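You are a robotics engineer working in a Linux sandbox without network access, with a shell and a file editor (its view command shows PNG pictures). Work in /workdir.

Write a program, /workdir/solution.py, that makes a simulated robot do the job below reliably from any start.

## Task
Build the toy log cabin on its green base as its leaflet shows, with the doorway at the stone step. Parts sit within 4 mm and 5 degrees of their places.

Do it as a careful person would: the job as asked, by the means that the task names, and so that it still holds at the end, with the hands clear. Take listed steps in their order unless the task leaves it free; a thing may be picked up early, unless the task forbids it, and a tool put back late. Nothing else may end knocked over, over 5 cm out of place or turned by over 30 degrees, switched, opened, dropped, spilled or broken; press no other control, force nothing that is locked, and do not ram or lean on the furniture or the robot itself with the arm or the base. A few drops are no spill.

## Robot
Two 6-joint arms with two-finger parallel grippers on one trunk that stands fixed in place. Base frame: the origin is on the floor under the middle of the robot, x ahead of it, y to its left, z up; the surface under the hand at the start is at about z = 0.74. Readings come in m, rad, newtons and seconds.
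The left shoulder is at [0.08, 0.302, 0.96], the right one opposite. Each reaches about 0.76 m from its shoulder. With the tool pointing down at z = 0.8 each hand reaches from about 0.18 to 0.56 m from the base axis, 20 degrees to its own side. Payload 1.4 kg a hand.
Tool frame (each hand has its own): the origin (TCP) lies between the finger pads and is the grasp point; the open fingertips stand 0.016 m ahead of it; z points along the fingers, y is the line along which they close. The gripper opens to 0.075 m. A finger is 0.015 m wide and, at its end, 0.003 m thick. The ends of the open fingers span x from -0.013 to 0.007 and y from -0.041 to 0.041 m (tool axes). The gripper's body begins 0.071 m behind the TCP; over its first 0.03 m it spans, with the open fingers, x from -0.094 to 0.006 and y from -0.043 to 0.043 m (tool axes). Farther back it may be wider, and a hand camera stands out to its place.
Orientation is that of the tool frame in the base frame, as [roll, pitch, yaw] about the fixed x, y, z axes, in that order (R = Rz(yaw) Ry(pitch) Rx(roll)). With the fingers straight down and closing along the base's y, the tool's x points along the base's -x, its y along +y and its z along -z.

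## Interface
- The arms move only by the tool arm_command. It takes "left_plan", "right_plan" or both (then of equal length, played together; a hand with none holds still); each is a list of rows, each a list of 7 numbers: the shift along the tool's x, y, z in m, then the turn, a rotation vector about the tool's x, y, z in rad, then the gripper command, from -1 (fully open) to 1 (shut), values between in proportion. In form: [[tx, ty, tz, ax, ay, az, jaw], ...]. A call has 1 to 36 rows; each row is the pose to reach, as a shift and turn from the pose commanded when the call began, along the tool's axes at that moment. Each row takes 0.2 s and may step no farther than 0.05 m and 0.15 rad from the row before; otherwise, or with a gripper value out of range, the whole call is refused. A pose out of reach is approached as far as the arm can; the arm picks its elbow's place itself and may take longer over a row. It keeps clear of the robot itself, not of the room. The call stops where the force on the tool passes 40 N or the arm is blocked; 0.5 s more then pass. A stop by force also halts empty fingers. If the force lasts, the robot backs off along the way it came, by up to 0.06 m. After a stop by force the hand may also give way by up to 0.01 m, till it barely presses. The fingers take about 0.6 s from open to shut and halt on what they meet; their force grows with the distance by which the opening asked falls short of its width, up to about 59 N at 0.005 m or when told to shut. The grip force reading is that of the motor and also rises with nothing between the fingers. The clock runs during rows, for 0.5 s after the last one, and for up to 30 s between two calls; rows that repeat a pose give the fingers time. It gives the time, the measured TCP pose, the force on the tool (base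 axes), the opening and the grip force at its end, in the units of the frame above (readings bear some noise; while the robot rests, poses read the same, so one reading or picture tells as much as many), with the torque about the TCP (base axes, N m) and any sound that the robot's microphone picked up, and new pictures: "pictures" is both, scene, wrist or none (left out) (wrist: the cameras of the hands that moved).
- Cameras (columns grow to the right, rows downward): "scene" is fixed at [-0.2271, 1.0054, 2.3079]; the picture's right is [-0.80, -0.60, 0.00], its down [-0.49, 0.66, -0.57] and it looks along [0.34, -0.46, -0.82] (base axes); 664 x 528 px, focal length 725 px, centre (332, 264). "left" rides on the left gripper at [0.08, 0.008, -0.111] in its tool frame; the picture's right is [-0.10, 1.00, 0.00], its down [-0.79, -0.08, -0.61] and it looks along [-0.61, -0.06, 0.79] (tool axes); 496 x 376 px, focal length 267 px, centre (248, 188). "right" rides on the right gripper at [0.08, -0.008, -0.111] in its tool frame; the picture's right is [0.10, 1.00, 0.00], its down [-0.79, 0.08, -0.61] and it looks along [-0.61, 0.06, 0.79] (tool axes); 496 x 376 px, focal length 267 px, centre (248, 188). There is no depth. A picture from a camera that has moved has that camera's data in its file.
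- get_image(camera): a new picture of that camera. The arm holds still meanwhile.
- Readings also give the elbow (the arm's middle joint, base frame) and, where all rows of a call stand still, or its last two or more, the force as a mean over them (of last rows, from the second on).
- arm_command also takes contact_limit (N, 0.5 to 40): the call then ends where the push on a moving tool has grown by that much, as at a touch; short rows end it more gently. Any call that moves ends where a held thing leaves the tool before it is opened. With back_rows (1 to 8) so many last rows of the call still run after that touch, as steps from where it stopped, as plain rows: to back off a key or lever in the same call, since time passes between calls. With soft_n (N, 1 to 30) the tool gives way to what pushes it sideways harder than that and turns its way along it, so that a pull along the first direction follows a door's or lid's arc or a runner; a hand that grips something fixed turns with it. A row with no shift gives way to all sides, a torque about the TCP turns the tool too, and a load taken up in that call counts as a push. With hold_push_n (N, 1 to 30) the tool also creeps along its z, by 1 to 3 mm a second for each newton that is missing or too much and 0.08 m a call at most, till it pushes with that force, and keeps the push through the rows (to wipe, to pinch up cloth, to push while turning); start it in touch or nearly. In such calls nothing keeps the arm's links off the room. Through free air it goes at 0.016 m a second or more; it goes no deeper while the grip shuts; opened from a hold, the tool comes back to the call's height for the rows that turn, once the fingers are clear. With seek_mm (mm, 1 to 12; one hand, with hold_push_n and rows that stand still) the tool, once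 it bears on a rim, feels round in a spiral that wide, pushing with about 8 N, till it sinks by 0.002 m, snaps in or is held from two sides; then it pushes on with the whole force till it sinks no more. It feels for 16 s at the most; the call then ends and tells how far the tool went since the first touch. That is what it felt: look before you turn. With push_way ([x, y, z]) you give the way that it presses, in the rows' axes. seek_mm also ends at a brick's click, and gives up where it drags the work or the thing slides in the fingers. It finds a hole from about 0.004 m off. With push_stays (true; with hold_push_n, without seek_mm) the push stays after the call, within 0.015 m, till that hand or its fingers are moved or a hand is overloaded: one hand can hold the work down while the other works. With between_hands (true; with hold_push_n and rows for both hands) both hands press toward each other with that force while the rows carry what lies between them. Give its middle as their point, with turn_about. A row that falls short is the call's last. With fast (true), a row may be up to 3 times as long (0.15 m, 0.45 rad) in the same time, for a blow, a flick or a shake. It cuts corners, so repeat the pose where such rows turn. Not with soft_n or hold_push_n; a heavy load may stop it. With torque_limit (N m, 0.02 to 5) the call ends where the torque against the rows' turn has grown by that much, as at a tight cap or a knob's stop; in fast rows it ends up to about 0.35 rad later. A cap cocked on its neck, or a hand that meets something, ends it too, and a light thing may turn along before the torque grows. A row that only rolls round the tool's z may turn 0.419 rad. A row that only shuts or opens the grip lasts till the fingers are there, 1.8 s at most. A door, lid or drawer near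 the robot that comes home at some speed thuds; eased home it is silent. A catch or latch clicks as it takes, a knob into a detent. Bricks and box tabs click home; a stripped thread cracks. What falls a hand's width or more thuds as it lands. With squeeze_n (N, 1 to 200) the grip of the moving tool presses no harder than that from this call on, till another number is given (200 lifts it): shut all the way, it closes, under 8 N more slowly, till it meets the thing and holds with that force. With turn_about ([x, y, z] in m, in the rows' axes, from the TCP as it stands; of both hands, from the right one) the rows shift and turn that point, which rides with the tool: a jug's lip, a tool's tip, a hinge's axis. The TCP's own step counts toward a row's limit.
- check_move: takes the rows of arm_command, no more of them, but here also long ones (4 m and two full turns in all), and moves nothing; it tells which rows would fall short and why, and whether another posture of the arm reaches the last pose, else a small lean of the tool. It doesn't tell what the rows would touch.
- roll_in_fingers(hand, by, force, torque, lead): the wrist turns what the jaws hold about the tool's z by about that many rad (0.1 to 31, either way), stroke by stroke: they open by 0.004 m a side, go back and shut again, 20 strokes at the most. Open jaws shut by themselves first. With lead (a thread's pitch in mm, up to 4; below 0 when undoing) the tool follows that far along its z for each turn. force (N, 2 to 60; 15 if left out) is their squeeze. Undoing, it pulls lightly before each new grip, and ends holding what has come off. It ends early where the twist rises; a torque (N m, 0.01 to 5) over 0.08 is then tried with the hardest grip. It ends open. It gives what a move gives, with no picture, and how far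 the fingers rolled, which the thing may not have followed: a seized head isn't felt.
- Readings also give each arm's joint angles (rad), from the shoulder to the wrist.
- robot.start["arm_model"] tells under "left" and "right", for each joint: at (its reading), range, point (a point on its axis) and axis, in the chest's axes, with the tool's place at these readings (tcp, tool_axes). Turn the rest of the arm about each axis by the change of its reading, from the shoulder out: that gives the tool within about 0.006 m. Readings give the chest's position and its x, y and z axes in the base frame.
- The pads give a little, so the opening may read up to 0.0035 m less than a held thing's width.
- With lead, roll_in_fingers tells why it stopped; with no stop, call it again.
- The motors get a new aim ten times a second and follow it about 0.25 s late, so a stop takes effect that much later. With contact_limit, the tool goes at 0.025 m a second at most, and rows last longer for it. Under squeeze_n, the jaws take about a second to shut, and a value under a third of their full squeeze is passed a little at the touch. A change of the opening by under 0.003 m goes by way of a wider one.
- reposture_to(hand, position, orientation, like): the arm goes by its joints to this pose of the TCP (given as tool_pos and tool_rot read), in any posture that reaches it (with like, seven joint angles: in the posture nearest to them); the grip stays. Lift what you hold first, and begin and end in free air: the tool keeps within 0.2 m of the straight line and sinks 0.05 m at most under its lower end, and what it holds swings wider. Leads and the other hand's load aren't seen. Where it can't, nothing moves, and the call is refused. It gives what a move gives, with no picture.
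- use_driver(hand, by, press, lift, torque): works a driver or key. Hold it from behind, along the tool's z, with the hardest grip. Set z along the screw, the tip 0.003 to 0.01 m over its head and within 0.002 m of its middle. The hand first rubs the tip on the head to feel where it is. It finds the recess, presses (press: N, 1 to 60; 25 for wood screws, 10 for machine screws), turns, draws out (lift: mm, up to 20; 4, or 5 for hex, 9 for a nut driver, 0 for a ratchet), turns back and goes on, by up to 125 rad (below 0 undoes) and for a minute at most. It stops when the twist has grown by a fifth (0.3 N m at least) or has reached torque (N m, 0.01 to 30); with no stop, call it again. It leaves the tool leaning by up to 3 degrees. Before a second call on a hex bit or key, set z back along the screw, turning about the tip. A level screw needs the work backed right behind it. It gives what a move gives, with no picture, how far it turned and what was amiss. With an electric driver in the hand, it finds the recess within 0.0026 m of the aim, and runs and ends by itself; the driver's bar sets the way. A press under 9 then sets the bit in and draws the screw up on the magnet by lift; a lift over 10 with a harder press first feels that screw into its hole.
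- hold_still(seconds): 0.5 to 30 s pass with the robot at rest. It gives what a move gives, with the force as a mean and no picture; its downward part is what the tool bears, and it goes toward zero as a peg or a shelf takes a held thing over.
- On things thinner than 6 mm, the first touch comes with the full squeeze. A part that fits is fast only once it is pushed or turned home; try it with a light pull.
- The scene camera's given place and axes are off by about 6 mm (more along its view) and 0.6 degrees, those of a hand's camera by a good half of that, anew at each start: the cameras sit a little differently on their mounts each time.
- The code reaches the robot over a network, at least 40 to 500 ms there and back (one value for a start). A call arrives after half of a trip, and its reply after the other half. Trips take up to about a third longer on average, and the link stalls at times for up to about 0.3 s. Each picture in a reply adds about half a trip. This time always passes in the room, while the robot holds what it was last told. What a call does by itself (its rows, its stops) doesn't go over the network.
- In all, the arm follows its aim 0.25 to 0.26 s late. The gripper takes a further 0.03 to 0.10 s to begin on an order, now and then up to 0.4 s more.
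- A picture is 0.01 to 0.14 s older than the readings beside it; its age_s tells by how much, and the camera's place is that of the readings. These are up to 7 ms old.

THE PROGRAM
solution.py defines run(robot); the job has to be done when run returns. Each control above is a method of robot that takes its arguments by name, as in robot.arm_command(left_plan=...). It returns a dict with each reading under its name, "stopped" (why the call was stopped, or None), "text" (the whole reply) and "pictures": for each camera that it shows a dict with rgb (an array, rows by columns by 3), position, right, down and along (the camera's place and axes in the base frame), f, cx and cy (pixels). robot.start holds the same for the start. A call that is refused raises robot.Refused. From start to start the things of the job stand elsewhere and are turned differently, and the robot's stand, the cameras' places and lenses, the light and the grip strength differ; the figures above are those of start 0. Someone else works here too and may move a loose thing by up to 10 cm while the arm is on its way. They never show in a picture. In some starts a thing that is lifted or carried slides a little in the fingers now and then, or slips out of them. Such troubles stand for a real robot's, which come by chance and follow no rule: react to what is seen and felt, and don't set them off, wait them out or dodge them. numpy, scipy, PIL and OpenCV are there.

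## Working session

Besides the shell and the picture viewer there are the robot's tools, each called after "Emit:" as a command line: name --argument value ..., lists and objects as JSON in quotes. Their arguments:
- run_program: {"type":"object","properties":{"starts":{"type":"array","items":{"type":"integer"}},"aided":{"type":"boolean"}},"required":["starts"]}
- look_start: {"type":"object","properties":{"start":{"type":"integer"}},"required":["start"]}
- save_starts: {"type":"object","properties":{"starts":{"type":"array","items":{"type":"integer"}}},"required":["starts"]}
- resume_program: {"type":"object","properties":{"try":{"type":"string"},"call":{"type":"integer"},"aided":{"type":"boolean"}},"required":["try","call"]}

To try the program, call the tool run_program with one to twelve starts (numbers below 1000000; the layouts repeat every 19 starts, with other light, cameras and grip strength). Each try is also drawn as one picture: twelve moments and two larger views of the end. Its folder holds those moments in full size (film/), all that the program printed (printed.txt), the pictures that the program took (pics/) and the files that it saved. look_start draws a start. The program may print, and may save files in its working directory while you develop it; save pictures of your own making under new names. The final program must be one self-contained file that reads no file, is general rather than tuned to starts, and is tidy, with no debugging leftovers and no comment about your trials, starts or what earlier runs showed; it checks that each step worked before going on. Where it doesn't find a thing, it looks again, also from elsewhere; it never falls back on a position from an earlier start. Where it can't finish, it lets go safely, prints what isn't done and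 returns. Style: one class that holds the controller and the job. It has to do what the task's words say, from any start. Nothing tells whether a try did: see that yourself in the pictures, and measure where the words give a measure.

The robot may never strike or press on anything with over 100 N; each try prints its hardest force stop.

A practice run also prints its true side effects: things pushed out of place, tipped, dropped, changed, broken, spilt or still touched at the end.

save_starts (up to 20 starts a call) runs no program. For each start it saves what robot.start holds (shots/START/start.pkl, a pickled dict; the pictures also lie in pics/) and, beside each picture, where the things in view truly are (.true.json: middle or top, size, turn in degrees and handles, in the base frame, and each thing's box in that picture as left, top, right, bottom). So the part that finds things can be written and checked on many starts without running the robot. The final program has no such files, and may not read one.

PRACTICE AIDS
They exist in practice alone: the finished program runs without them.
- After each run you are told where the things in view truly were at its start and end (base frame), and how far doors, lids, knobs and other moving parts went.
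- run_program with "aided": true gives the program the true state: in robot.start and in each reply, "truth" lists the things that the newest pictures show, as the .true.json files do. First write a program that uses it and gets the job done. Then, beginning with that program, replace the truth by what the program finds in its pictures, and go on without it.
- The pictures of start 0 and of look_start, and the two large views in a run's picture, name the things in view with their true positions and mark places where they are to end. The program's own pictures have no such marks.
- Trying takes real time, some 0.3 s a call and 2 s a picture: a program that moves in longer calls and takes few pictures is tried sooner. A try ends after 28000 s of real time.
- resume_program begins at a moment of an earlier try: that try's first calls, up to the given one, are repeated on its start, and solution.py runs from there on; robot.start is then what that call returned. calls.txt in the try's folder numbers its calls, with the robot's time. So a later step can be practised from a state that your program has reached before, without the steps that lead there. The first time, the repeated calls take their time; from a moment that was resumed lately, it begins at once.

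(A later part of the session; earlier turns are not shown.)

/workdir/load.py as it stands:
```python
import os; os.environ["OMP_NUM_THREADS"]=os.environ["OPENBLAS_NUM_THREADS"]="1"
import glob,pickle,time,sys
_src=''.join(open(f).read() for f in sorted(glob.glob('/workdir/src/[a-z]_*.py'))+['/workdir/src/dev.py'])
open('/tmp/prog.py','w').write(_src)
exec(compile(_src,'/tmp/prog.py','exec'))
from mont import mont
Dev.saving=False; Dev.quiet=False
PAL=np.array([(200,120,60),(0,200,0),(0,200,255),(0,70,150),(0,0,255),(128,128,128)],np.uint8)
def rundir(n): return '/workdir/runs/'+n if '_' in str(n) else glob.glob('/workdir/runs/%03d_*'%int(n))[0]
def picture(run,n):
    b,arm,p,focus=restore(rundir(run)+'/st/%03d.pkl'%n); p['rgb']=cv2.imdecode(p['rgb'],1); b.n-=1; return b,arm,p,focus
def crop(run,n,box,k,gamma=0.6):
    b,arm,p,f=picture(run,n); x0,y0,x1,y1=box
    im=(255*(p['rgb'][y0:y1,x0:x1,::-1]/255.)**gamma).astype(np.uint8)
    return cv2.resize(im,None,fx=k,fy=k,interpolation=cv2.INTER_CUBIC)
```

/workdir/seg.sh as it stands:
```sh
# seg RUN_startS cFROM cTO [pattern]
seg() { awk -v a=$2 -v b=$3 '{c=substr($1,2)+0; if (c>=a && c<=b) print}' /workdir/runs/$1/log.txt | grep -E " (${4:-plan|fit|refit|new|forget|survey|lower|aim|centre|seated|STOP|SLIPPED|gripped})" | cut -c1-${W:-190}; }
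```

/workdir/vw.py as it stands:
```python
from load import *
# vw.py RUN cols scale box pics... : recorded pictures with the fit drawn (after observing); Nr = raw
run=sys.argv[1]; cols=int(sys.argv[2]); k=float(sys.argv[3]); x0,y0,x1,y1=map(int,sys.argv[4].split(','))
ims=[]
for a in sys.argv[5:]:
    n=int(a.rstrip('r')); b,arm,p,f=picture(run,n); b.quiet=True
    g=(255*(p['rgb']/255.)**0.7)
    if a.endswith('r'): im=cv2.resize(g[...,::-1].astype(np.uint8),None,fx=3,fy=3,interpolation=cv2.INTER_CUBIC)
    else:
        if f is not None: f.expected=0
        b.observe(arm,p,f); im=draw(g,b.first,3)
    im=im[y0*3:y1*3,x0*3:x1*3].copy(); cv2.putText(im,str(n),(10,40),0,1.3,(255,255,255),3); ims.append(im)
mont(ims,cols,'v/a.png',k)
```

```bash
cd /workdir; python3 vw.py 028_start91 3 0.75 130,0,370,240 144r 151r 162r 168r 171r 204r; . ./seg.sh; seg 028_start91 315 345 "drive|lower|seen|miss" | cut -c1-170
```

```text
c315 p141 drive 1 [0 0 0 0 0 0] [ 0. -0. -0.  0.  0.  0.] 
c315 p142 seen right 0.5s [ 0.1 -0.2  0.3  0.   0.   0. ] held [ 0.1  0.   0.1 -0.  -0.2  0.1]
c315 p142 lower [-0.407, 0.18] [-0.7  0.7  7.3  0.1  0.5  0.1] 0.43
c315 p142 miss [ 0.  -1.1 -0.8 -0.3 -0.2 -0.1] [-0.3 -1.5 -0.3 -0.2 -0.1 -0.2]
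c315 p142 miss [ 0.  -1.1 -0.8 -0.3 -0.2 -0.1] [-0.3 -1.5 -0.3 -0.2 -0.1 -0.2]
c316 p142 drive 2 [ 0  0  0 -1 -1  1] [-0.  -0.   0.  -3.8  4.4 -2.2] 
c316 p142 miss [ 1.2  0.3 -1.3  0.  -0.4 -0.1] [ 2.1  0.2 -0.4 -0.  -0.3 -0.1]
c317 p142 drive 2 [ 0  0  0  1 -1  1] [ 0.  -0.   0.  -4.1  3.5  1.3] 
c317 p142 miss [ 0.6  0.2 -1.1  0.1 -0.3  0.1] [ 0.8  0.  -0.4 -0.  -0.2  0.2]
c318 p142 drive 1 [0 0 0 0 0 0] [ 0.  0. -0.  0.  0. -0.] 
c318 p143 seen right 0.5s [ 0.1 -0.2 -0.   0.1  0.   0. ] held [ 0.1 -0.   0.1 -0.  -0.2  0.2]
c318 p143 miss [ 0.3 -0.5 -0.9 -0.1 -0.2  0.1] [ 0.3 -0.8 -0.3 -0.1 -0.2  0.2]
c318 p143 miss [ 0.3 -0.5 -0.9 -0.1 -0.2  0.1] [ 0.3 -0.8 -0.3 -0.1 -0.2  0.2]
c319 p143 drive 2 [0 1 0 0 0 0] [ -0.  -10.6   0.   -0.    0.   -0. ] 
c320 p143 drive 2 [0 1 0 0 0 0] [ -0.  -14.3   0.   -0.   -0.   -0. ] 
c321 p143 drive 2 [0 1 0 0 0 0] [  0.  -18.2  -0.   -0.    0.    0. ] 
c322 p143 drive 1 [0 0 0 0 0 0] [-0. -0.  0.  0.  0.  0.] 
c322 p144 seen right 0.5s [-0.2  0.1 -0.3 -0.  -0.   0. ] held [-0.  -0.1  0.3 -0.1  0.2  0.2]
c322 p144 lower [-0.123, 0.624] [-0.5  0.3  4.4  0.   0.8 -0.1] 0.54
c323 p144 drive 4 [ 0 -1 -1  1  0  0] [ 0.   1.2  2.4 -3.3 -0.  -0. ] 
c323 p145 seen right 0.5s [ 0.8 -0.3  0.6  0.1  0.1 -0. ] held [-0.1 -0.   0.3 -0.   0.3  0.2]
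c323 p145 miss [ 0.5 -1.1  1.  -0.4 -0.3  0. ] [ 1.7 -1.2  0.3 -0.1 -0.5  0.1]
c323 p145 miss [ 0.5 -1.1  1.  -0.4 -0.3  0. ] [ 1.7 -1.2  0.3 -0.1 -0.5  0.1]
c324 p145 drive 2 [ 0  0  0  0 -1  0] [ 0.   0.   0.  -0.   4.2  0. ] 
c324 p145 miss [ 0.3 -0.6  1.5 -0.3 -0.1  0. ] [ 1.4 -0.5  0.5 -0.1 -0.4  0. ]
c325 p145 drive 2 [ 0 -1  0  0 -1  0] [-0.   1.5 -0.   0.  -1.7 -0. ] 
c325 p145 miss [-0.3  0.8  0.5  0.1 -0.1 -0.2] [-0.3  1.1  0.2  0.  -0.1 -0.3]
c326 p145 drive 1 [0 0 0 0 0 0] [-0. -0.  0. -0.  0. -0.] 
c326 p146 seen right 0.5s [-0.2 -0.1 -0.8 -0.  -0.   0.1] held [-0.1 -0.1  0.3 -0.1  0.3  0.3]
c326 p146 miss [ 0.   0.6 -1.   0.1 -0.2 -0.2] [-0.4  0.6 -0.3  0.  -0.2 -0.4]
c326 p146 miss [ 0.   0.6 -1.   0.1 -0.2 -0.2] [-0.4  0.6 -0.3  0.  -0.2 -0.4]
c327 p146 drive 2 [0 1 0 0 0 0] [ -0. -14.   0.  -0.   0.   0.] 
c328 p146 drive 2 [0 1 0 0 0 0] [  0.  -17.7  -0.   -0.    0.    0. ] 
c329 p146 drive 4 [0 1 0 0 0 0] [  0.  -22.2   0.   -0.   -0.   -0. ] 
c330 p146 drive 1 [0 0 0 0 0 0] [ 0. -0. -0.  0.  0.  0.] 
c330 p147 seen right 0.5s [ 0.1  0.3  0.  -0.1  0.  -0.1] held [-0.1 -0.1  0.3 -0.1  0.3  0.2]
c330 p147 lower [0.169, -0.471] [-0.3 -0.5  5.3 -0.3  0.4  0.2] 0.6
c331 p147 drive 4 [ 0 -1 -1  1  0  0] [-0.  -1.9  6.6 -3.8 -0.  -0. ] 
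c331 p148 seen right 0.5s [ 0.5 -0.1  0.7  0.   0.1 -0. ] held [-0.2 -0.1  0.2 -0.   0.3  0.2]
c331 p148 miss [-3.9 -0.5 -0.2 -0.1  0.1 -0.2] [-8.7 -0.6 -0.1 -0.   0.1 -0.4]
c331 p148 miss [-3.9 -0.5 -0.2 -0.1  0.1 -0.2] [-8.7 -0.6 -0.1 -0.   0.1 -0.4]
c332 p148 drive 2 [-1  0  0 -1 -1 -1] [3.  0.  0.  6.1 0.4 1. ] 
c332 p148 miss [-1.8  0.1  0.1  0.7  0.1 -0.3] [-4.   0.2  0.   0.3  0.2 -0.6]
c333 p148 drive 2 [ 0  0  0 -1  1  1] [ 0.  -0.   0.   4.6 -4.4 -2.2] 
c333 p148 miss [-1.2 -0.4 -0.1  0.6 -0.  -0.1] [-2.6 -0.5 -0.   0.2 -0.  -0.3]
c334 p148 drive 2 [ 0  0  0 -1  1  1] [ 0.   0.  -0.   5.2 -1.5 -1.5] 
c334 p148 miss [-1.  -0.7 -0.   0.5 -0.  -0.1] [-2.3 -0.9 -0.   0.2 -0.1 -0.1]
c335 p148 drive 2 [ 0  0  0 -1  0  0] [ 0.  -0.  -0.   3.6 -0.  -0. ] 
c335 p148 miss [-0.9 -0.1 -0.3  0.6 -0.1 -0.1] [-2.  -0.2 -0.1  0.3 -0.1 -0.2]
c336 p148 drive 2 [ 0  0  0 -1  1  1] [-0.  -0.  -0.   3.  -1.5  0.4] 
c336 p148 miss [-0.6 -0.1 -0.4  0.7 -0.2  0. ] [-1.5 -0.2 -0.1  0.3 -0.1  0. ]
c337 p148 drive 2 [0 0 0 0 1 0] [-0. -0.  0.  0. -3. -0.] 
c337 p148 miss [-0.6 -0.2 -0.4  0.6 -0.2 -0.1] [-1.6 -0.3 -0.1  0.2 -0.2 -0.2]
c338 p148 drive 2 [0 0 0 0 1 1] [-0.  -0.   0.   0.  -0.2 -1.7] 
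c339 p148 drive 1 [0 0 0 0 0 0] [ 0.  0.  0. -0. -0. -0.] 
c339 p149 seen right 0.5s [-0.5  0.5 -0.6 -0.  -0.2 -0.1] held [ 0.  -0.1  0.3 -0.1  0.2  0.3]
c339 p149 miss [-0.4 -0.1 -1.4  0.6 -0.3 -0.1] [-1.6 -0.4 -0.5  0.2 -0.2 -0.1]
c339 p149 miss [-0.4 -0.1 -1.4  0.6 -0.3 -0.1] [-1.6 -0.4 -0.5  0.2 -0.2 -0.1]
c340 p149 drive 2 [ 0  1  0 -1  0  0] [ 0.  -3.8  0.   0.9  0.   0. ] 
c340 p149 miss [ 0.   0.1 -1.1  0.7 -0.4 -0. ] [-0.4 -0.1 -0.4  0.2 -0.4 -0.1]
c341 p149 drive 1 [0 0 0 0 0 0] [-0. -0. -0.  0. -0. -0.] 
c341 p150 seen right 0.5s [-0.1  0.1  0.  -0.  -0.  -0. ] held [-0.  -0.1  0.2 -0.   0.2  0.3]
c341 p150 miss [-0.1  0.1 -1.4  0.6 -0.4 -0.1] [-0.9 -0.1 -0.5  0.2 -0.3 -0.2]
c341 p150 miss [-0.1  0.1 -1.4  0.6 -0.4 -0.1] [-0.9 -0.1 -0.5  0.2 -0.3 -0.2]
c342 p150 drive 2 [0 1 0 0 0 0] [ -0.  -12.8   0.   -0.   -0.   -0. ] 
c343 p150 drive 2 [0 1 0 0 0 0] [ -0.  -16.6  -0.   -0.    0.   -0. ] 
c344 p150 drive 4 [0 1 0 0 0 0] [ -0.  -20.8  -0.   -0.   -0.   -0. ] 
c345 p150 drive 1 [0 0 0 0 0 0] [ 0. -0.  0.  0.  0.  0.] 
c345 p151 seen right 0.5s [-0.3 -0.2 -0.2  0.  -0.   0.1] held [ 0.1 -0.   0.2 -0.1 -0.1  0.2]
c345 p151 lower [0.428, 0.124] [-0.2 -0.1  5.2 -0.7  0.2 -0. ] 0.66
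```

View /workdir/v/a.png

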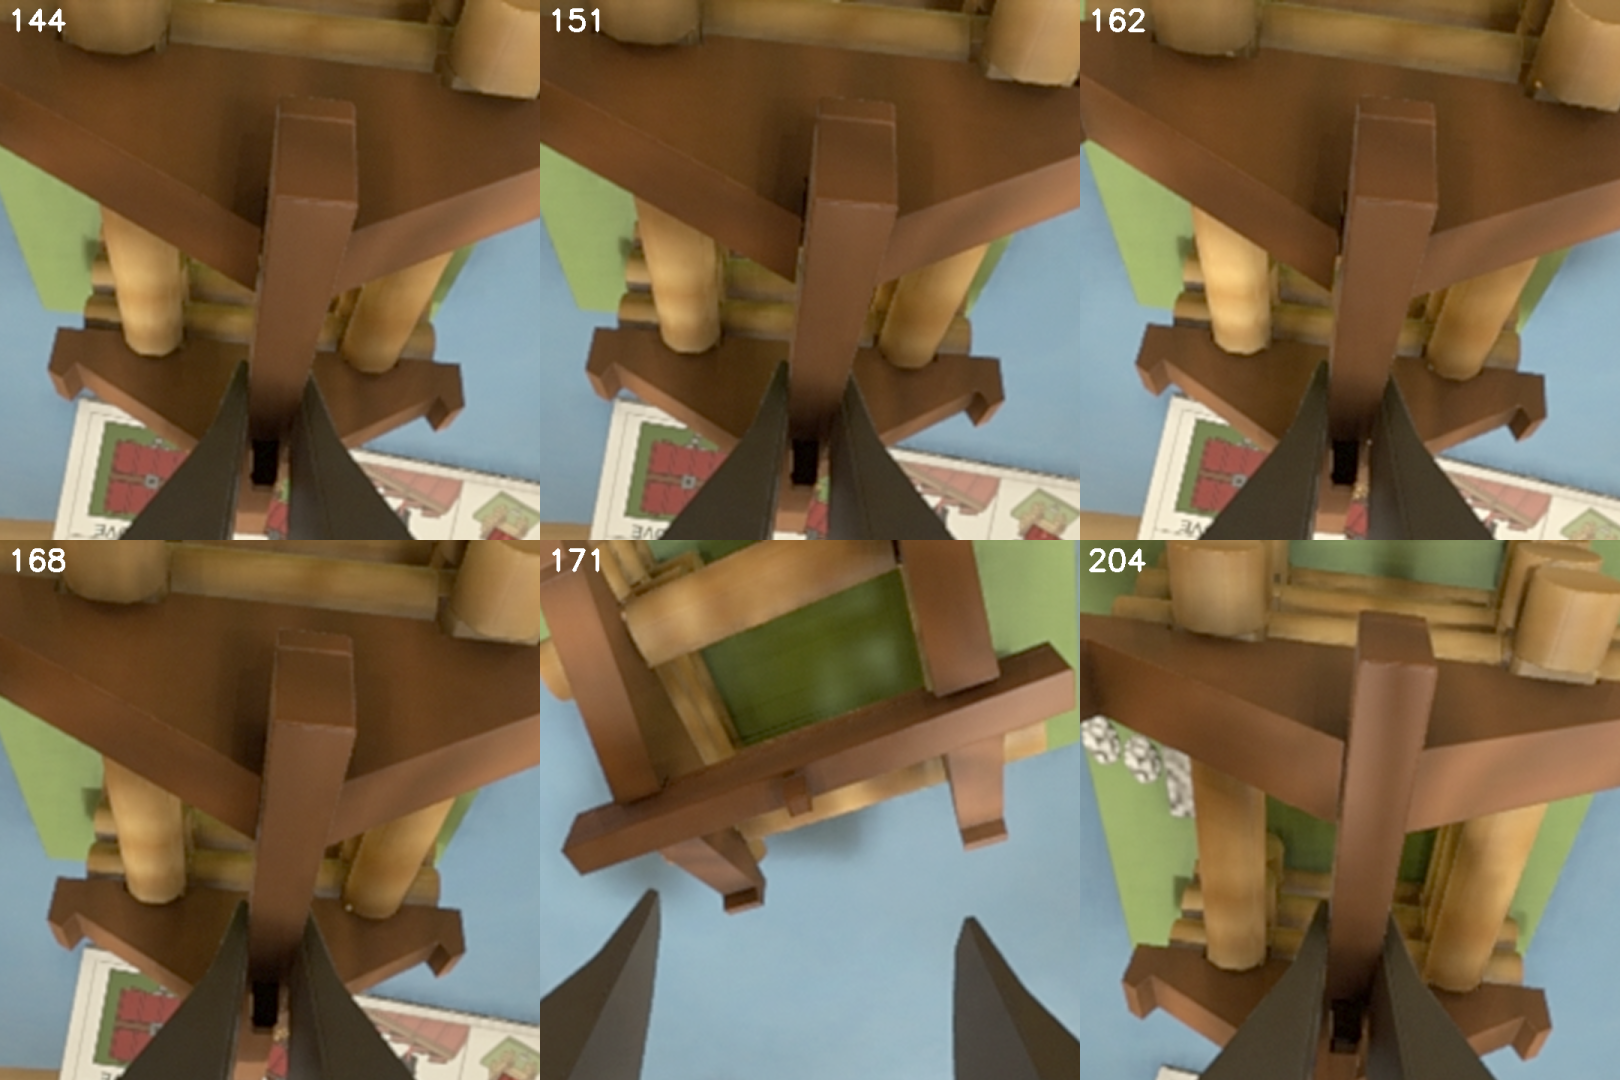

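```bash
cd /workdir; ls; du -sh runs; cat build.sh; wc -l src/*.py
```

```text
__pycache__
build.sh
ce.py
chk.py
col3.py
col4.py
ed.py
ee.py
ee2.py
fe.py
hs.py
jt.py
lb.py
load.py
mock.py
mont.py
old
pics
pl.py
rg.py
rl.py
runs
seg.sh
shots
sm.py
solution.py
src
src_012
src_013
src_015
src_019
src_022
src_026
src_028
st.py
start0
t.py
tr.py
v
vw.py
6.0G	runs
#!/bin/bash
# build.sh dev [resume-state] | final
cd /workdir
if [ "$1" = final ]; then cat src/[a-z]_*.py | grep -v '# DEV$' > solution.py
else (cat src/[a-z]_*.py src/dev.py; echo "RESUME = '$2'"; cat src/extra.py 2>/dev/null) > solution.py; fi
python3 -m py_compile solution.py && wc -l solution.py
   255 src/a_geometry.py
   297 src/b_vision.py
   141 src/c_arms.py
   201 src/d_job.py
    91 src/dev.py
   159 src/e_class.py
     0 src/extra.py
   251 src/f_look.py
   235 src/g_move.py
    77 src/h_survey.py
   143 src/i_plan.py
   216 src/j_work.py
    71 src/z_run.py
  2137 total
```

```bash
cd /workdir; cat src/d_job.py src/z_run.py
```

```text
# The room. The table is mapped in small square cells.

CELL = 0.005
CELL_X, CELL_Y = np.arange(TABLE_FRONT, 0.9, CELL), np.arange(-0.66, 0.66, CELL)
CELLS = np.array([(x, y, TABLE_Z) for x in CELL_X for y in CELL_Y])
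IN_REACH = (np.hypot(CELLS[:, 0] - 0.06, abs(CELLS[:, 1]) - 0.28) < 0.76) & (CELLS[:, 0] > 0.17)


def level(place, height):
    """The upright pose at this height that is nearest to a given one."""
    return pose((*place[:2, 3], height), (0, 0, np.arctan2(place[1, 0], place[0, 0])))


def levelling(place):
    """Turns a twist from the axes of a pose into those of the upright pose nearest to it."""
    return adjoint(inv(level(place, place[2, 3])) @ place)


def leaflet_place(table):
    """Finds the leaflet's front edge in a map that is above zero where the table shows."""
    table = np.sign(table).reshape(len(CELL_X), -1).astype(np.float32)
    offsets = np.stack(np.mgrid[-56:57, -56:57, :1], -1)[:, :, 0] * CELL
    guesses = []
    for yaw in range(-30, 31, 2):
        x, y, _ = np.moveaxis(offsets @ turned('z', yaw)[:3, :3], -1, 0)
        pattern = np.where((x > 0) & (abs(y) < 0.21), -1, 1) * (abs(x) < 0.03) * (abs(y) < 0.25)
        scores = cv2.filter2D(table, -1, pattern.astype(np.float32), borderType=cv2.BORDER_CONSTANT).ravel()
        scores *= (CELLS[:, 0] > 0.45) & (abs(CELLS[:, 1]) < 0.3)
        guesses.append((scores.max() / abs(pattern).sum(), pose(CELLS[scores.argmax()]) @ turned('z', yaw)))
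    return max(guesses, key=lambda guess: guess[0])


# The cabin, in the steps of its leaflet. Its frame is that of the base, with the stone step at -y.

KINDS = [*LOGS, 'gable', 'ridge beam', 'roof panel', 'chimney']


def new_stage(hover, rim, depth, capture, tolerance):
    """A stretch of a part's way down, by its heights over the seat: where it is lined up to this tolerance,
    where it passes the rims that take in offsets up to capture (in x and in y), and where it then has to get.
    """
    return Record(hover=hover * MM, rim=np.array([*rim, 0, *rim[:1] * 3]) * MM, depth=depth * MM,
                  capture=np.array(capture) * MM, tolerance=spread(*tolerance))


def new_fit(bearings, slack, margins, *stages):
    """How a part goes into its place: the points it rests on, the slack (x, y) it has there, the height
    under which it counts as down (one for each attempt it gets), and the stages of its way down.
    """
    return dict(bearings=np.array(bearings) * MM, slack=np.array([*slack, 0.3]) * MM,
                margins=np.array(margins) * MM, stages=[new_stage(*stage) for stage in stages])


def notch_fit(bearings, slack, tolerance):
    return new_fit(bearings, slack, (2.6, 3.6, 3.6, 3.6), (8.5, (3, 3), 1.2, (1.6, 1.6), tolerance))


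FITS = {
    'long log': notch_fit([(x, 0, -4.75) for x in both(55)], (0.5, 0.5), (0.7, 0.7, 2, 3, 0.8, 0.45)),
    'medium log': notch_fit([(x, 0, -4.75) for x in both(40)], (0.5, 0.5), (0.7, 0.7, 2, 3, 1, 0.6)),
    'short log': notch_fit([(0, 0, -4.75)], (0.5, 0.5), (0.8, 0.8, 2, 3, 2, 1.5)),
    'gable': notch_fit([(x, 0, 4) for x in both(40)], (1.5, 0.5), (0.7, 0.6, 2, 1.5, 1, 0.5)),
    'ridge beam': new_fit([(x, 0, 3.8) for x in both(55)], (0, 0), [2.6, 3.6, 3.6] + [4.4] * 4,
                          (17.5, (3.3, 12), 8.2, (3, 0.8), (0.55, 0.35, 2, 1.3, 0.8, 0.25)),
                          (6.5, (3.3, 3.3), 0, (1.2, 3), (0.45, 0.8, 3, 2.5, 0.8, 0.5))),
    'roof panel': new_fit([(x, 0, 0) for x in both(55)], (0, 0), [3.4] + [4.2] * 4,
                          (15, (7, 7), 2.2, (1.4, 2), (0.6, 0.8, 2.5, 2, 0.8, 0.5))),
    'chimney': new_fit([(0, 0, 0)], (0, 0), [2.6] + [3.6] * 4,
                       (18, (12, 12), 9, (0.9, 0.9), (0.4, 0.4, 2, 2, 2, 2)),
                       (4, (1, 1), 1.5, (0.9, 0.9), (0.7, 0.7, 2, 2, 2, 2)))}
ON_TABLE = Record(**new_fit([(0, 0, 0)], (0, 0), (4, 25), (8, (0, 0), 0.8, (4, 4), (3, 3, 4, 3, 1.5, 3))))


def new_seat(step, kind, position, yaw=0, slope=0):
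    """A place in the cabin. A sloping part comes down a little steeper, which makes it narrower from above."""
    return Record(step=step, kind=kind, tilt=turned('x', slope / 12), **FITS[kind],
                  place=pose(np.array(position) * MM) @ turned('z', yaw) @ turned('x', slope))


def cabin_seats():
    seats = []
    for step, z in ((2, 32.1), (4, 51.9)):
        seats += [new_seat(step, 'long log', (0, 40, z))]
        seats += [new_seat(step, 'short log', (x, -40, z)) for x in both(55)]
        seats += [new_seat(step + 1, 'medium log', (x, 0, z + 9.9), 90) for x in both(55)]
    seats += [new_seat(6, 'long log', (0, y, 71.7)) for y in both(40)]
    seats += [new_seat(7, 'gable', (x, 0, 72.3), 90) for x in both(55)]
    seats += [new_seat(8, 'ridge beam', (0, 0, 107.5))]
    seats += [new_seat(9, 'roof panel', (0, side * 37.1, 104.5), 0, -side * 30) for side in both(1)]
    return seats + [new_seat(10, 'chimney', (0, 0, 129.5))]


SEATS = cabin_seats()

# How far a seated part may shift when it is let go or knocked, and when a part above it is pushed.
KNOCK, JOLT = spread(1.2, 1.2, 2, 2, 1.5, 1.5), spread(0.4, 0.5, 0.05, 0.3, 0.05, 0.25)

# Grips. For each hold: its middle (x, y), the height of the fingertips, the hand's yaw in the
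# part's frame, the width between the pads, and how much less good it is than the best. A fallen
# part is stood up by its first hold, as the hand leans over; a gable by fingers spread in its slot.
# A fallen log is rolled back as the hand rolls from one side to the other.

OPEN = 0.075
SQUEEZE = 30
LEANS = (-30, -20, -10, 0, 10, 20, 30, 40, 45, 50, 55, 59)
HOLDS = {
    'long log': [(x, 0, -7.3, 0, 21, cost) for x, cost in ((-12, 0), (-30, 0.5), (15, 1.5), (-70, 4), (70, 5))],
    'medium log': [(x, 0, -7.3, 0, 21, cost) for x, cost in ((-3, 0), (-18, 0.3), (15, 1), (-57, 4), (57, 5))],
    'short log': [(0, 0, -7.3, 90, 54, 0), (-20, 0, -7.3, 0, 21, 1), (0, 0, -7.3, 0, 21, 1),
                  (20, 0, -7.3, 0, 21, 1.5)],
    'gable': [(-14, 0, 18, 0, 17.8, 0), (-32, 0, 12, 0, 17.8, 0.5), (15, 0, 18, 0, 17.8, 1.5),
              (-10, 0, 34, 0, 17.8, 2), (-65, 0, 5, 0, 17.8, 4), (60, 0, 5, 0, 17.8, 5)],
    'ridge beam': [(-14, 0, 5, 0, 12, 0), (-30, 0, 5, 0, 12, 0.5), (15, 0, 5, 0, 12, 1.5),
                   (0, 0, 22.5, 90, 6.5, 4), (-72, 0, 4, 0, 12, 4), (-74, 0, 12, 0, 12, 5)],
    'roof panel': [(0, 0, 5, 90, 5.4, 0), (0, -15, 5, 90, 5.4, 0.7), (0, -26, 5, 90, 5.4, 3),
                   *[(x, y, 5, 90, 5.4, (abs(x) - y) / 20) for x in (-76, -38, 38, 76) for y in (0, -26)],
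                   (-20, 0, -3.5, 0, 66.5, 2), (-55, 0, -3.5, 0, 66.5, 3)],
    'chimney': [(0, 0, 17, 0, 26, 0), (0, 0, 21, 0, 26, 2), (-6, 0, 21, 0, 26, 8)],
    'fallen gable': [(0, 25.3, -7, 90, 6, 0), (-2, 0, -6, 0, 49.4, 0), (2, 0, -6, 180, 49.4, 0)],
    'fallen ridge beam': [(0, 22.2, -4.5, 90, 6.5, 0), (20, 0, -4, 0, 21.7, 0), (-20, 0, -4, 180, 21.7, 0)],
    'fallen chimney': [(0, 11, -7, 90, 26, 0), (0, 0, -5, 0, 30.5, 0), (0, 0, -5, 180, 30.5, 0)],
    **{kind: [(-20, 0, -8, 0, 21, 0), (20, 0, -8, 180, 21, 0)] for kind in FALLS if kind.endswith('log')}}


def way_out(hands):
    """The steepest way up between the planes of a hand's pads."""
    across = hands[..., :3, 1]
    return unit(UP - across * across[..., 2:])


@lru_cache
def grips_for(kind):
    """All ways to hold a part, as poses of the tool in the part's frame.

    The hand may lean, or roll round a log. It may also enter askew or rolled, so that the closing
    fingers swing or tip the part into line. Such grips, those at an end and those with much lean
    leave more doubt of how the part lies over its seat.
    """
    grips, height, steepest = [], SHAPES[kind].high[2] / MM, 40 if kind == 'roof panel' else 25
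    for x, y, tips, yaw, width, cost in HOLDS[kind]:
        middle, rise = np.array([x, y, 0]) * MM, height - tips
        rounded = kind.endswith('log') and yaw != 90
        rolls = (8, 16, 24) if rounded else (16,) if abs(x) > 50 and width < 30 and yaw == 0 else ()
        slants = [(0, askew) for askew in (0, -30, -15, 15, 30)]
        slants += [(side * roll, 0) for roll in rolls for side in both(1)]
        rights = kind in FALLS and yaw == 90
        inside = rights and kind.endswith('gable')
        for lean, (roll, askew) in product(LEANS[:2], slants[:1]) if rights else product(LEANS, slants):
            tip = 0 if rounded else roll
            span = width / np.cos(askew * DEG) + (2.6 * rise + 12) * np.tan(abs(askew) * DEG) + abs(tip)
            if span > 68:
                continue
            opening = 0 if inside else min(OPEN, round((span + 16 - abs(roll) * 0.35) / 2) * 2 * MM)
            tool = hand_pose((0, 0, 0), yaw, lean, roll)
            tool[:3, 3] = middle - carry(tool, np.array([[-1, 0, 10]]) * MM)[0]
            balls = hand_balls(opening)
            lowest = carry(tool, balls[balls[:, 3] == 0, :3])[:, 2].min()
            tool[:3, 3] += way_out(tool) * ((tips - abs(roll) / 20) * MM - lowest) / way_out(tool)[2]
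            entry = pose(middle) @ turned('z', askew) @ pose(-middle) @ tool
            grips.append(Record(tool=turned('x', -tip) @ tool, entry=entry, rise=rise * MM, width=width * MM,
                                opening=opening, shut=0.012 * inside, rounded=rounded, swings=bool(askew or tip),
                                rights=rights or (kind in FALLS and roll == (16 if yaw else -16)),
                                doubt=(max(lean - steepest, 0) / 10) ** 2 + 6 * (abs(x) > 50) + 4 * bool(askew or tip),
                                label=(x, y, yaw, lean, roll, askew),  # DEV
                                cost=cost + ((lean - 5) / 28) ** 2 + (roll / 10) ** 2 + abs(askew + tip) / 5))
    return grips


def grip_values(kind, name):
    return np.array([getattr(grip, name) for grip in grips_for(kind)])


def holds(grip, width, leeway=0):
    """Whether the fingers stand as far apart as they should in a grip."""
    return max(grip.width / 2, grip.width - 0.005) - leeway < width < grip.width + 0.003 + leeway


def stood_up(kind, spots):
    """The poses from which a fallen part, when let go on these spots, tips upright."""
    solid, tipped = SHAPES[kind], turned('x', 35) if kind.endswith('log') else turned('x', -12) @ inv(FALLS[kind])
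    return spots @ pose((solid.low[2] - carry(tipped, solid.corners)[:, 2].min()) * UP) @ tipped


def next_aim(misses, stages, sight):
    """The offset from a seat that suits most of the errors of sight which the misses so far leave possible."""
    def fits(offset, capture):
        return (1 / (1 + np.exp(np.minimum(abs(offset - errors) - capture, 0.01) / (0.25 * MM)))).prod(-1)

    errors = np.stack(np.mgrid[-12:13, -12:13], -1).reshape(-1, 2) * 0.25 * MM
    capture = np.min([stage.capture for stage in stages], 0)
    doubt = np.diag(capture / 2) ** 2 + np.outer(sight, sight) * (1.2 * MM) ** 2
    odds = np.exp(-(errors @ inv(doubt) * errors).sum(1) / 2)
    for offset, stage in misses:
        odds *= 1 - 0.9 * fits(offset, stage.capture)
    return errors[(fits(errors[:, None], capture) @ odds).argmax()]


def cheapest_of(moves):
    return min((move for move in moves if np.isfinite(move.cost)), key=lambda move: move.cost, default=None)

    # The job.

    def open_seats(self):
        return [seat for seat in self.seats if not any(part.seat is seat and part.seated for part in self.parts)]

    def carry_out(self, move):
        arm, part, seat = move.arm, move.part, move.seat
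        self.note('plan', part.kind, arm.name, round(move.cost, 1), self.place(part)[:2, 3], move.grip.label, 'seat %d' % self.seats.index(seat) if seat else move.spot[:2, 3])  # DEV
        try:
            if not self.pick(arm, part, move.grip):
                part.failures[arm] += 2 * move.choice
            elif not self.put(move):
                self.set_aside(move)
                self.setbacks[seat, arm] += 1
                self.lost.add(upright_kind(part.kind))
                below = [other for other in self.parts if other.seat and seat and other.seat.step == seat.step - 1]
                self.doubt(below)
                self.inspect(arm, below)
            elif seat:
                self.inspect(arm, self.neighbours(seat), 1 + self.ends_step(seat))
        except Slipped:
            self.note('SLIPPED')  # DEV
            self.let_go(arm, None)
            self.forget(part)
            self.back_off(arm, UP, 0.04)

    def build(self):
        while self.open_seats():
            seat = self.open_seats()[0]
            self.checkpoint(seat)  # DEV
            self.tries[seat] += 1
            if self.tries[seat] > 16:
                raise GiveUp(f'a {seat.kind} could not be seated')
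            if not self.searched:
                self.search()
            known = self.loose(seat.kind) or any(part.seat is seat for part in self.parts)
            move = self.next_move(seat) if known else None
            if move:
                self.carry_out(move)
            else:
                self.tries[seat] += 4
                for part in self.loose(seat.kind):
                    self.forget(part)
                self.rouse(1)

    def clear_hands(self):
        """Lowers what a hand still holds till it rests, lets go, and takes both hands away."""
        for arm in self.arms:
            if arm.held:
                with suppress(Slipped):
                    self.press(arm, arm.held, self.place(arm.held)[2, 3] - 0.02)
                self.let_go(arm, None)
                self.back_off(arm, UP, 0.05)
        for arm in sorted(self.arms, key=lambda arm: arm.parked):
            self.park(arm)

    def run(self):
        try:
            if self.base is not None:  # DEV
                self.survey = lambda: None  # DEV
            self.survey()
            self.build()
        except (GiveUp, self.robot.Refused) as reason:
            print(f'Not finished: {reason}. Not in place:', ', '.join(seat.kind for seat in self.open_seats()))
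        with suppress(GiveUp, self.robot.Refused):
            self.clear_hands()


def run(robot):
    CabinBuilder(robot).run()
```

```bash
cd /workdir; cat src/j_work.py
```

```text
    # Handling the parts.

    def pick(self, arm, part, grip):
        """Grips a part and lifts it. Gives up if the part is not as it was seen before."""
        def above(height):
            return lambda: pose(way_out(self.place(part) @ grip.entry) * height) @ self.place(part) @ grip.entry

        def in_place():
            return part in self.parts and part.support > 0.3 and self.has_room(arm, above(0)(), part)

        arm.opening, part.support, part.expected = grip.opening, 0, 0.7
        if not self.travel(arm, above(grip.rise + 0.015)(), focus=part):
            return False
        rough = np.diag(1 / spread(7, 4, 7, 3, 3, 3))
        if not (in_place() and self.steer(arm, arm.hand, above(grip.rise + 0.013), rough, part) < 1.8 and in_place()):
            return False
        fine = np.diag(1 / spread(2.5, 2, 1.5, 2, 2.5, 2))
        self.settle(arm, arm.hand, above(0)(), fine, 5)
        if self.misfit(arm.hand, above(0)(), fine) > 2:
            return False
        self.hand_over(part, arm.hand)
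        arm.held, part.seat, part.seated, part.grip = part, None, False, grip
        self.set_fingers(arm, grip.shut)
        self.note('gripped', round(arm.width / MM, 1), 'of', grip.width / MM)  # DEV
        if not holds(grip, arm.width):
            self.let_go(arm, None)
            self.back_off(arm, way_out(self.place(arm.hand)), grip.rise + 0.015, part)
            return False

        # The pads square the part up; along them it stays as it was seen, and there it may slide.
        across = abs(grip.tool[:2, 1]).argmax()
        part.sliding = np.array([across == 1, across == 0, True, across == 0 or grip.rounded, across == 1, False])
        part.play = np.where(part.sliding, spread(1, 1, 0.6, 1.2, 1, 1), spread(0.4, 0.4, 0.4, 0.6, 0.6, 0.6))
        seen = twist_to(inv(grip.entry), self.local(part))
        self.reset(part, arm.hand, moved(inv(grip.tool), seen * part.sliding), part.play)
        part.expected = 0.7
        self.back_off(arm, self.place(part)[:3, 2], 0.035, part)
        return True

    def back_off(self, arm, way, distance, focus=None):
        hands = pose(np.outer((0.3, 1), way * distance)) @ self.place(arm.hand)
        self.drive(arm, self.solve(arm, hands)[0], 2 * CREEP, focus=focus)

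    def let_go(self, arm, parent):
        part, arm.held = arm.held, None
        self.hand_over(part, parent)
        part.expected = 0.7
        self.set_fingers(arm, min(part.grip.opening, part.grip.width + 0.012))

    def press(self, arm, part, height):
        """Lowers a held part by the shoulder alone, a little firmer each time, till it is this low."""
        for firmness in (0.001, 0.003, 0.005):
            place = self.place(part)
            if place[2, 3] > height:
                rise = place[2, :3] @ self.joint_twists(arm, part)[:3, 1]
                turn = SHOULDER * (height - firmness - place[2, 3]) / rise
                self.drive(arm, [self.true_angles(arm) + turn], CREEP, look=False, free=False)

    def look_after_push(self, arm):
        self.loosen(self.base, spread(0.3, 0.3, 0, 0, 0, 0.1))
        for part in self.parts:
            self.loosen(part, JOLT * (part.parent is self.base))
        self.relax(arm, focus=arm.held)

    def lower(self, arm, part, goal, stages):
        """Lines a held part up so that the shoulder's arc leads it past each rim, and lowers it.

        Gives how far beside its goal the part was headed at the rim nearest to where it has got, and that
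        rim's stage; or nothing if it could not be lined up.
        """
        def lined_up():
            return moved(goal(), inv(upright) @ (arc * (stage.hover - stage.rim)))

        def height():
            return (self.place(part) - goal())[2, 3]

        upright, passes = levelling(goal()), []
        for stage in [stage for stage in stages[:-1] if height() > stage.rim.max() - MM] + stages[-1:]:
            arc = upright @ self.joint_twists(arm, part)[:, 1]
            arc /= arc[2]
            sheared = (np.eye(6) - np.outer(arc - np.eye(6)[2], np.eye(6)[2])) @ upright
            if self.steer(arm, part, lined_up, sheared / stage.tolerance[:, None], part) > 4:
                self.note('BLOCKED')  # DEV
                return None
            passes.append(((sheared @ twist_to(lined_up(), self.place(part)))[:2], stage))
            self.press(arm, part, goal()[2, 3] + stage.depth)
            self.look_after_push(arm)
            self.note('lower', passes[-1][0] / MM, twist_to(goal(), self.place(part)) / UNIT, round(part.support, 2))  # DEV
            if height() > stage.depth + MM:
                break
        return min(passes, key=lambda each: abs(each[1].rim.max() - height()))

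    def centre(self, move):
        """Shifts a held part that is down, and with it the parts below, toward the middle of their slack.

        The second gable follows the first, as the ridge beam has to span both.
        """
        arm, part, seat = move.arm, move.part, move.seat
        twins = [other for other in self.parts if other.kind == part.kind == 'gable' and other.seat]
        shift = np.clip(sum((self.local(twin) - twin.due)[0, 3] for twin in twins), -MM, MM)
        due = pose((shift, 0, 0)) @ seat.place @ move.turn
        tolerance = np.maximum(seat.stages[0].tolerance * [0, 0, 0, 2, 2, 2],
                               spread(1.2, 0.55 if part.kind == 'gable' else 1.2, 1, 0, 0, 1))
        for _ in range(3):
            place, upright = self.place(part), levelling(self.place(part))
            miss = upright @ twist_to(place, self.place(self.base) @ due) * [1, 1, 0, 0, 0, 1]
            goal, gauge = moved(place, inv(upright) @ miss), upright / tolerance[:, None]
            self.note('centre', miss / UNIT)  # DEV
            if self.misfit(part, goal, gauge) < 1 or not self.nudge(arm, part, goal, gauge, 0.25):
                break
            self.look_after_push(arm)

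    def put(self, move):
        """Sets a held part into its seat, or down on a spot of the table. Lets go once it is down."""
        def goal():
            return (self.place(self.base) @ self.seat_place(seat) @ seat.tilt if seat else move.spot) @ move.turn

        arm, part, seat = move.arm, move.part, move.seat
        fit, aside, misses = seat or ON_TABLE, np.zeros(3), []
        hover = pose((fit.stages[0].hover + 0.018) * UP) @ goal()
        if not self.travel(arm, hover @ inv(self.local(part)), focus=part):
            return False
        for attempt, margin in enumerate(fit.margins):
            in_sight = not seat or (part.support > 0.15 and not self.base.lost)
            lowered = in_sight and self.lower(arm, part, lambda: goal() @ pose(aside), fit.stages)
            if not lowered:
                break
            gaps = carry(self.place(part), fit.bearings) - carry(goal(), fit.bearings)
            if gaps[:, 2].max() < margin and (not seat or abs(gaps).max() < 0.005):
                if seat:
                    self.centre(move)
                self.release(move, goal())
                return True
            offset, stage = lowered
            held, camera = (inv(level(goal(), 0)) @ [self.place(part), self.place(arm.camera)])[:, :3, 3]
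            misses.append((aside[:2] + offset, stage))
            aside[:2] = next_aim(misses, fit.stages, unit(held - camera)[:2])
            self.note('aim', fit.stages.index(stage), misses[-1][0] / MM, aside[:2] / MM)  # DEV
            stage = stage if attempt % 3 < 2 else fit.stages[0]
            self.back_off(arm, UP, max(goal()[2, 3] + stage.hover + MM - held[2], 0.003), part)
        return False

    def release(self, move, goal):
        """Opens the fingers, draws them back, and sees where the part has come to rest."""
        arm, part, seat = move.arm, move.part, move.seat
        self.let_go(arm, self.base if seat else None)
        part.moves, part.failures = part.moves + 1, defaultdict(float)
        if seat:
            part.seat, part.due = seat, seat.place @ move.turn
            rest = self.seat_place(seat) @ move.turn
            slid = np.clip(twist_to(rest, self.local(part)), -KNOCK, KNOCK) * [1, 1, 0, 0, 0, 1]
            self.reset(part, self.base, moved(rest, slid), np.zeros(6))
            self.doubt(self.neighbours(seat))
        elif part.grip.rights:
            self.forget(part)
        else:
            self.reset(part, None, level(self.place(part), goal[2, 3]), spread(2, 2, 0.2, 1, 0.2, 2))
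        self.back_off(arm, way_out(self.place(arm.hand)), part.grip.rise + 0.012, part)

    def set_aside(self, move):
        """Frees the hand of a part that would not go down where it was meant to."""
        for _ in range(3):
            picks = {move.arm: np.where(move.choice, 0, np.inf)}
            aside = cheapest_of(self.relays(move.part, move.seat or self.last_seat(move.part), picks))
            if aside and self.put(aside):
                return
        raise GiveUp(f'a {move.part.kind} could not be set down')

    # Checking the cabin.

    def ends_step(self, seat):
        return seat is [other for other in self.seats if other.step == seat.step][-1]

    def neighbours(self, seat):
        """The parts to check once a seat is filled: its step's when that is whole, at the end the roof's too."""
        step = [other for other in self.seats if other.step == seat.step and self.ends_step(seat)]
        seats = self.seats[-3:] if seat is self.seats[-1] else [seat, *step]
        return [part for part in self.parts if part.seat in seats]

    def doubt(self, parts):
        for part in parts:
            self.loosen(part, KNOCK)
            part.support = 0

    def is_seated(self, part):
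        """Whether a part lies in its seat, judged hardest at first. If so, the filter is told that it lies flat."""
        seat = part.seat
        rest = self.seat_place(seat) @ inv(seat.place) @ part.due
        heights = (carry(inv(rest) @ self.local(part), seat.bearings) - seat.bearings)[:, 2]
        miss = twist_to(part.due, self.local(part))
        self.note('seated', part.kind, miss / UNIT, heights / MM, round(part.support, 2))  # DEV
        leeway = min(3 + self.tries[seat] / 4, 3.75) * MM
        if heights.max() > 0.0027 or norm(miss[:3]) > leeway or norm(miss[3:]) > 4.5 * DEG:
            return False
        self.assume(self.base, part, rest, spread(5, 5, 0.3, 0.7, 0.3 if len(heights) > 1 else 1, 5))
        return True

    def inspect(self, arm, parts, sides=1):
        """Looks at parts till each has shown well in its seat from so many sides, or twice out of it."""
        verdicts = {part: [True] * bool(part.support > 0.5 and self.is_seated(part)) for part in parts}
        across = self.place(arm.hand)[:2, 1]
        facing = np.arctan2(-across[0], across[1]) * arm.side / DEG
        for part, yaw in product(parts, sorted((-60, 10, -110), key=lambda yaw: abs(yaw - facing) < 35)):
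            unsure = [each for each in parts if sum(verdicts[each]) < sides and verdicts[each].count(False) < 2]
            if part in unsure:
                self.doubt(unsure)
                part.expected = 0.7
                self.look_at(arm, self.place(part)[:3, 3], yaw, 10, 0.2, part)
                for each in unsure:
                    if each.support > (0.4 if each is part else 0.6):
                        verdicts[each].append(self.is_seated(each))
        for part in parts:
            part.seated = verdicts[part][-1:] == [True]
            if not verdicts[part]:
                self.forget(part)
```

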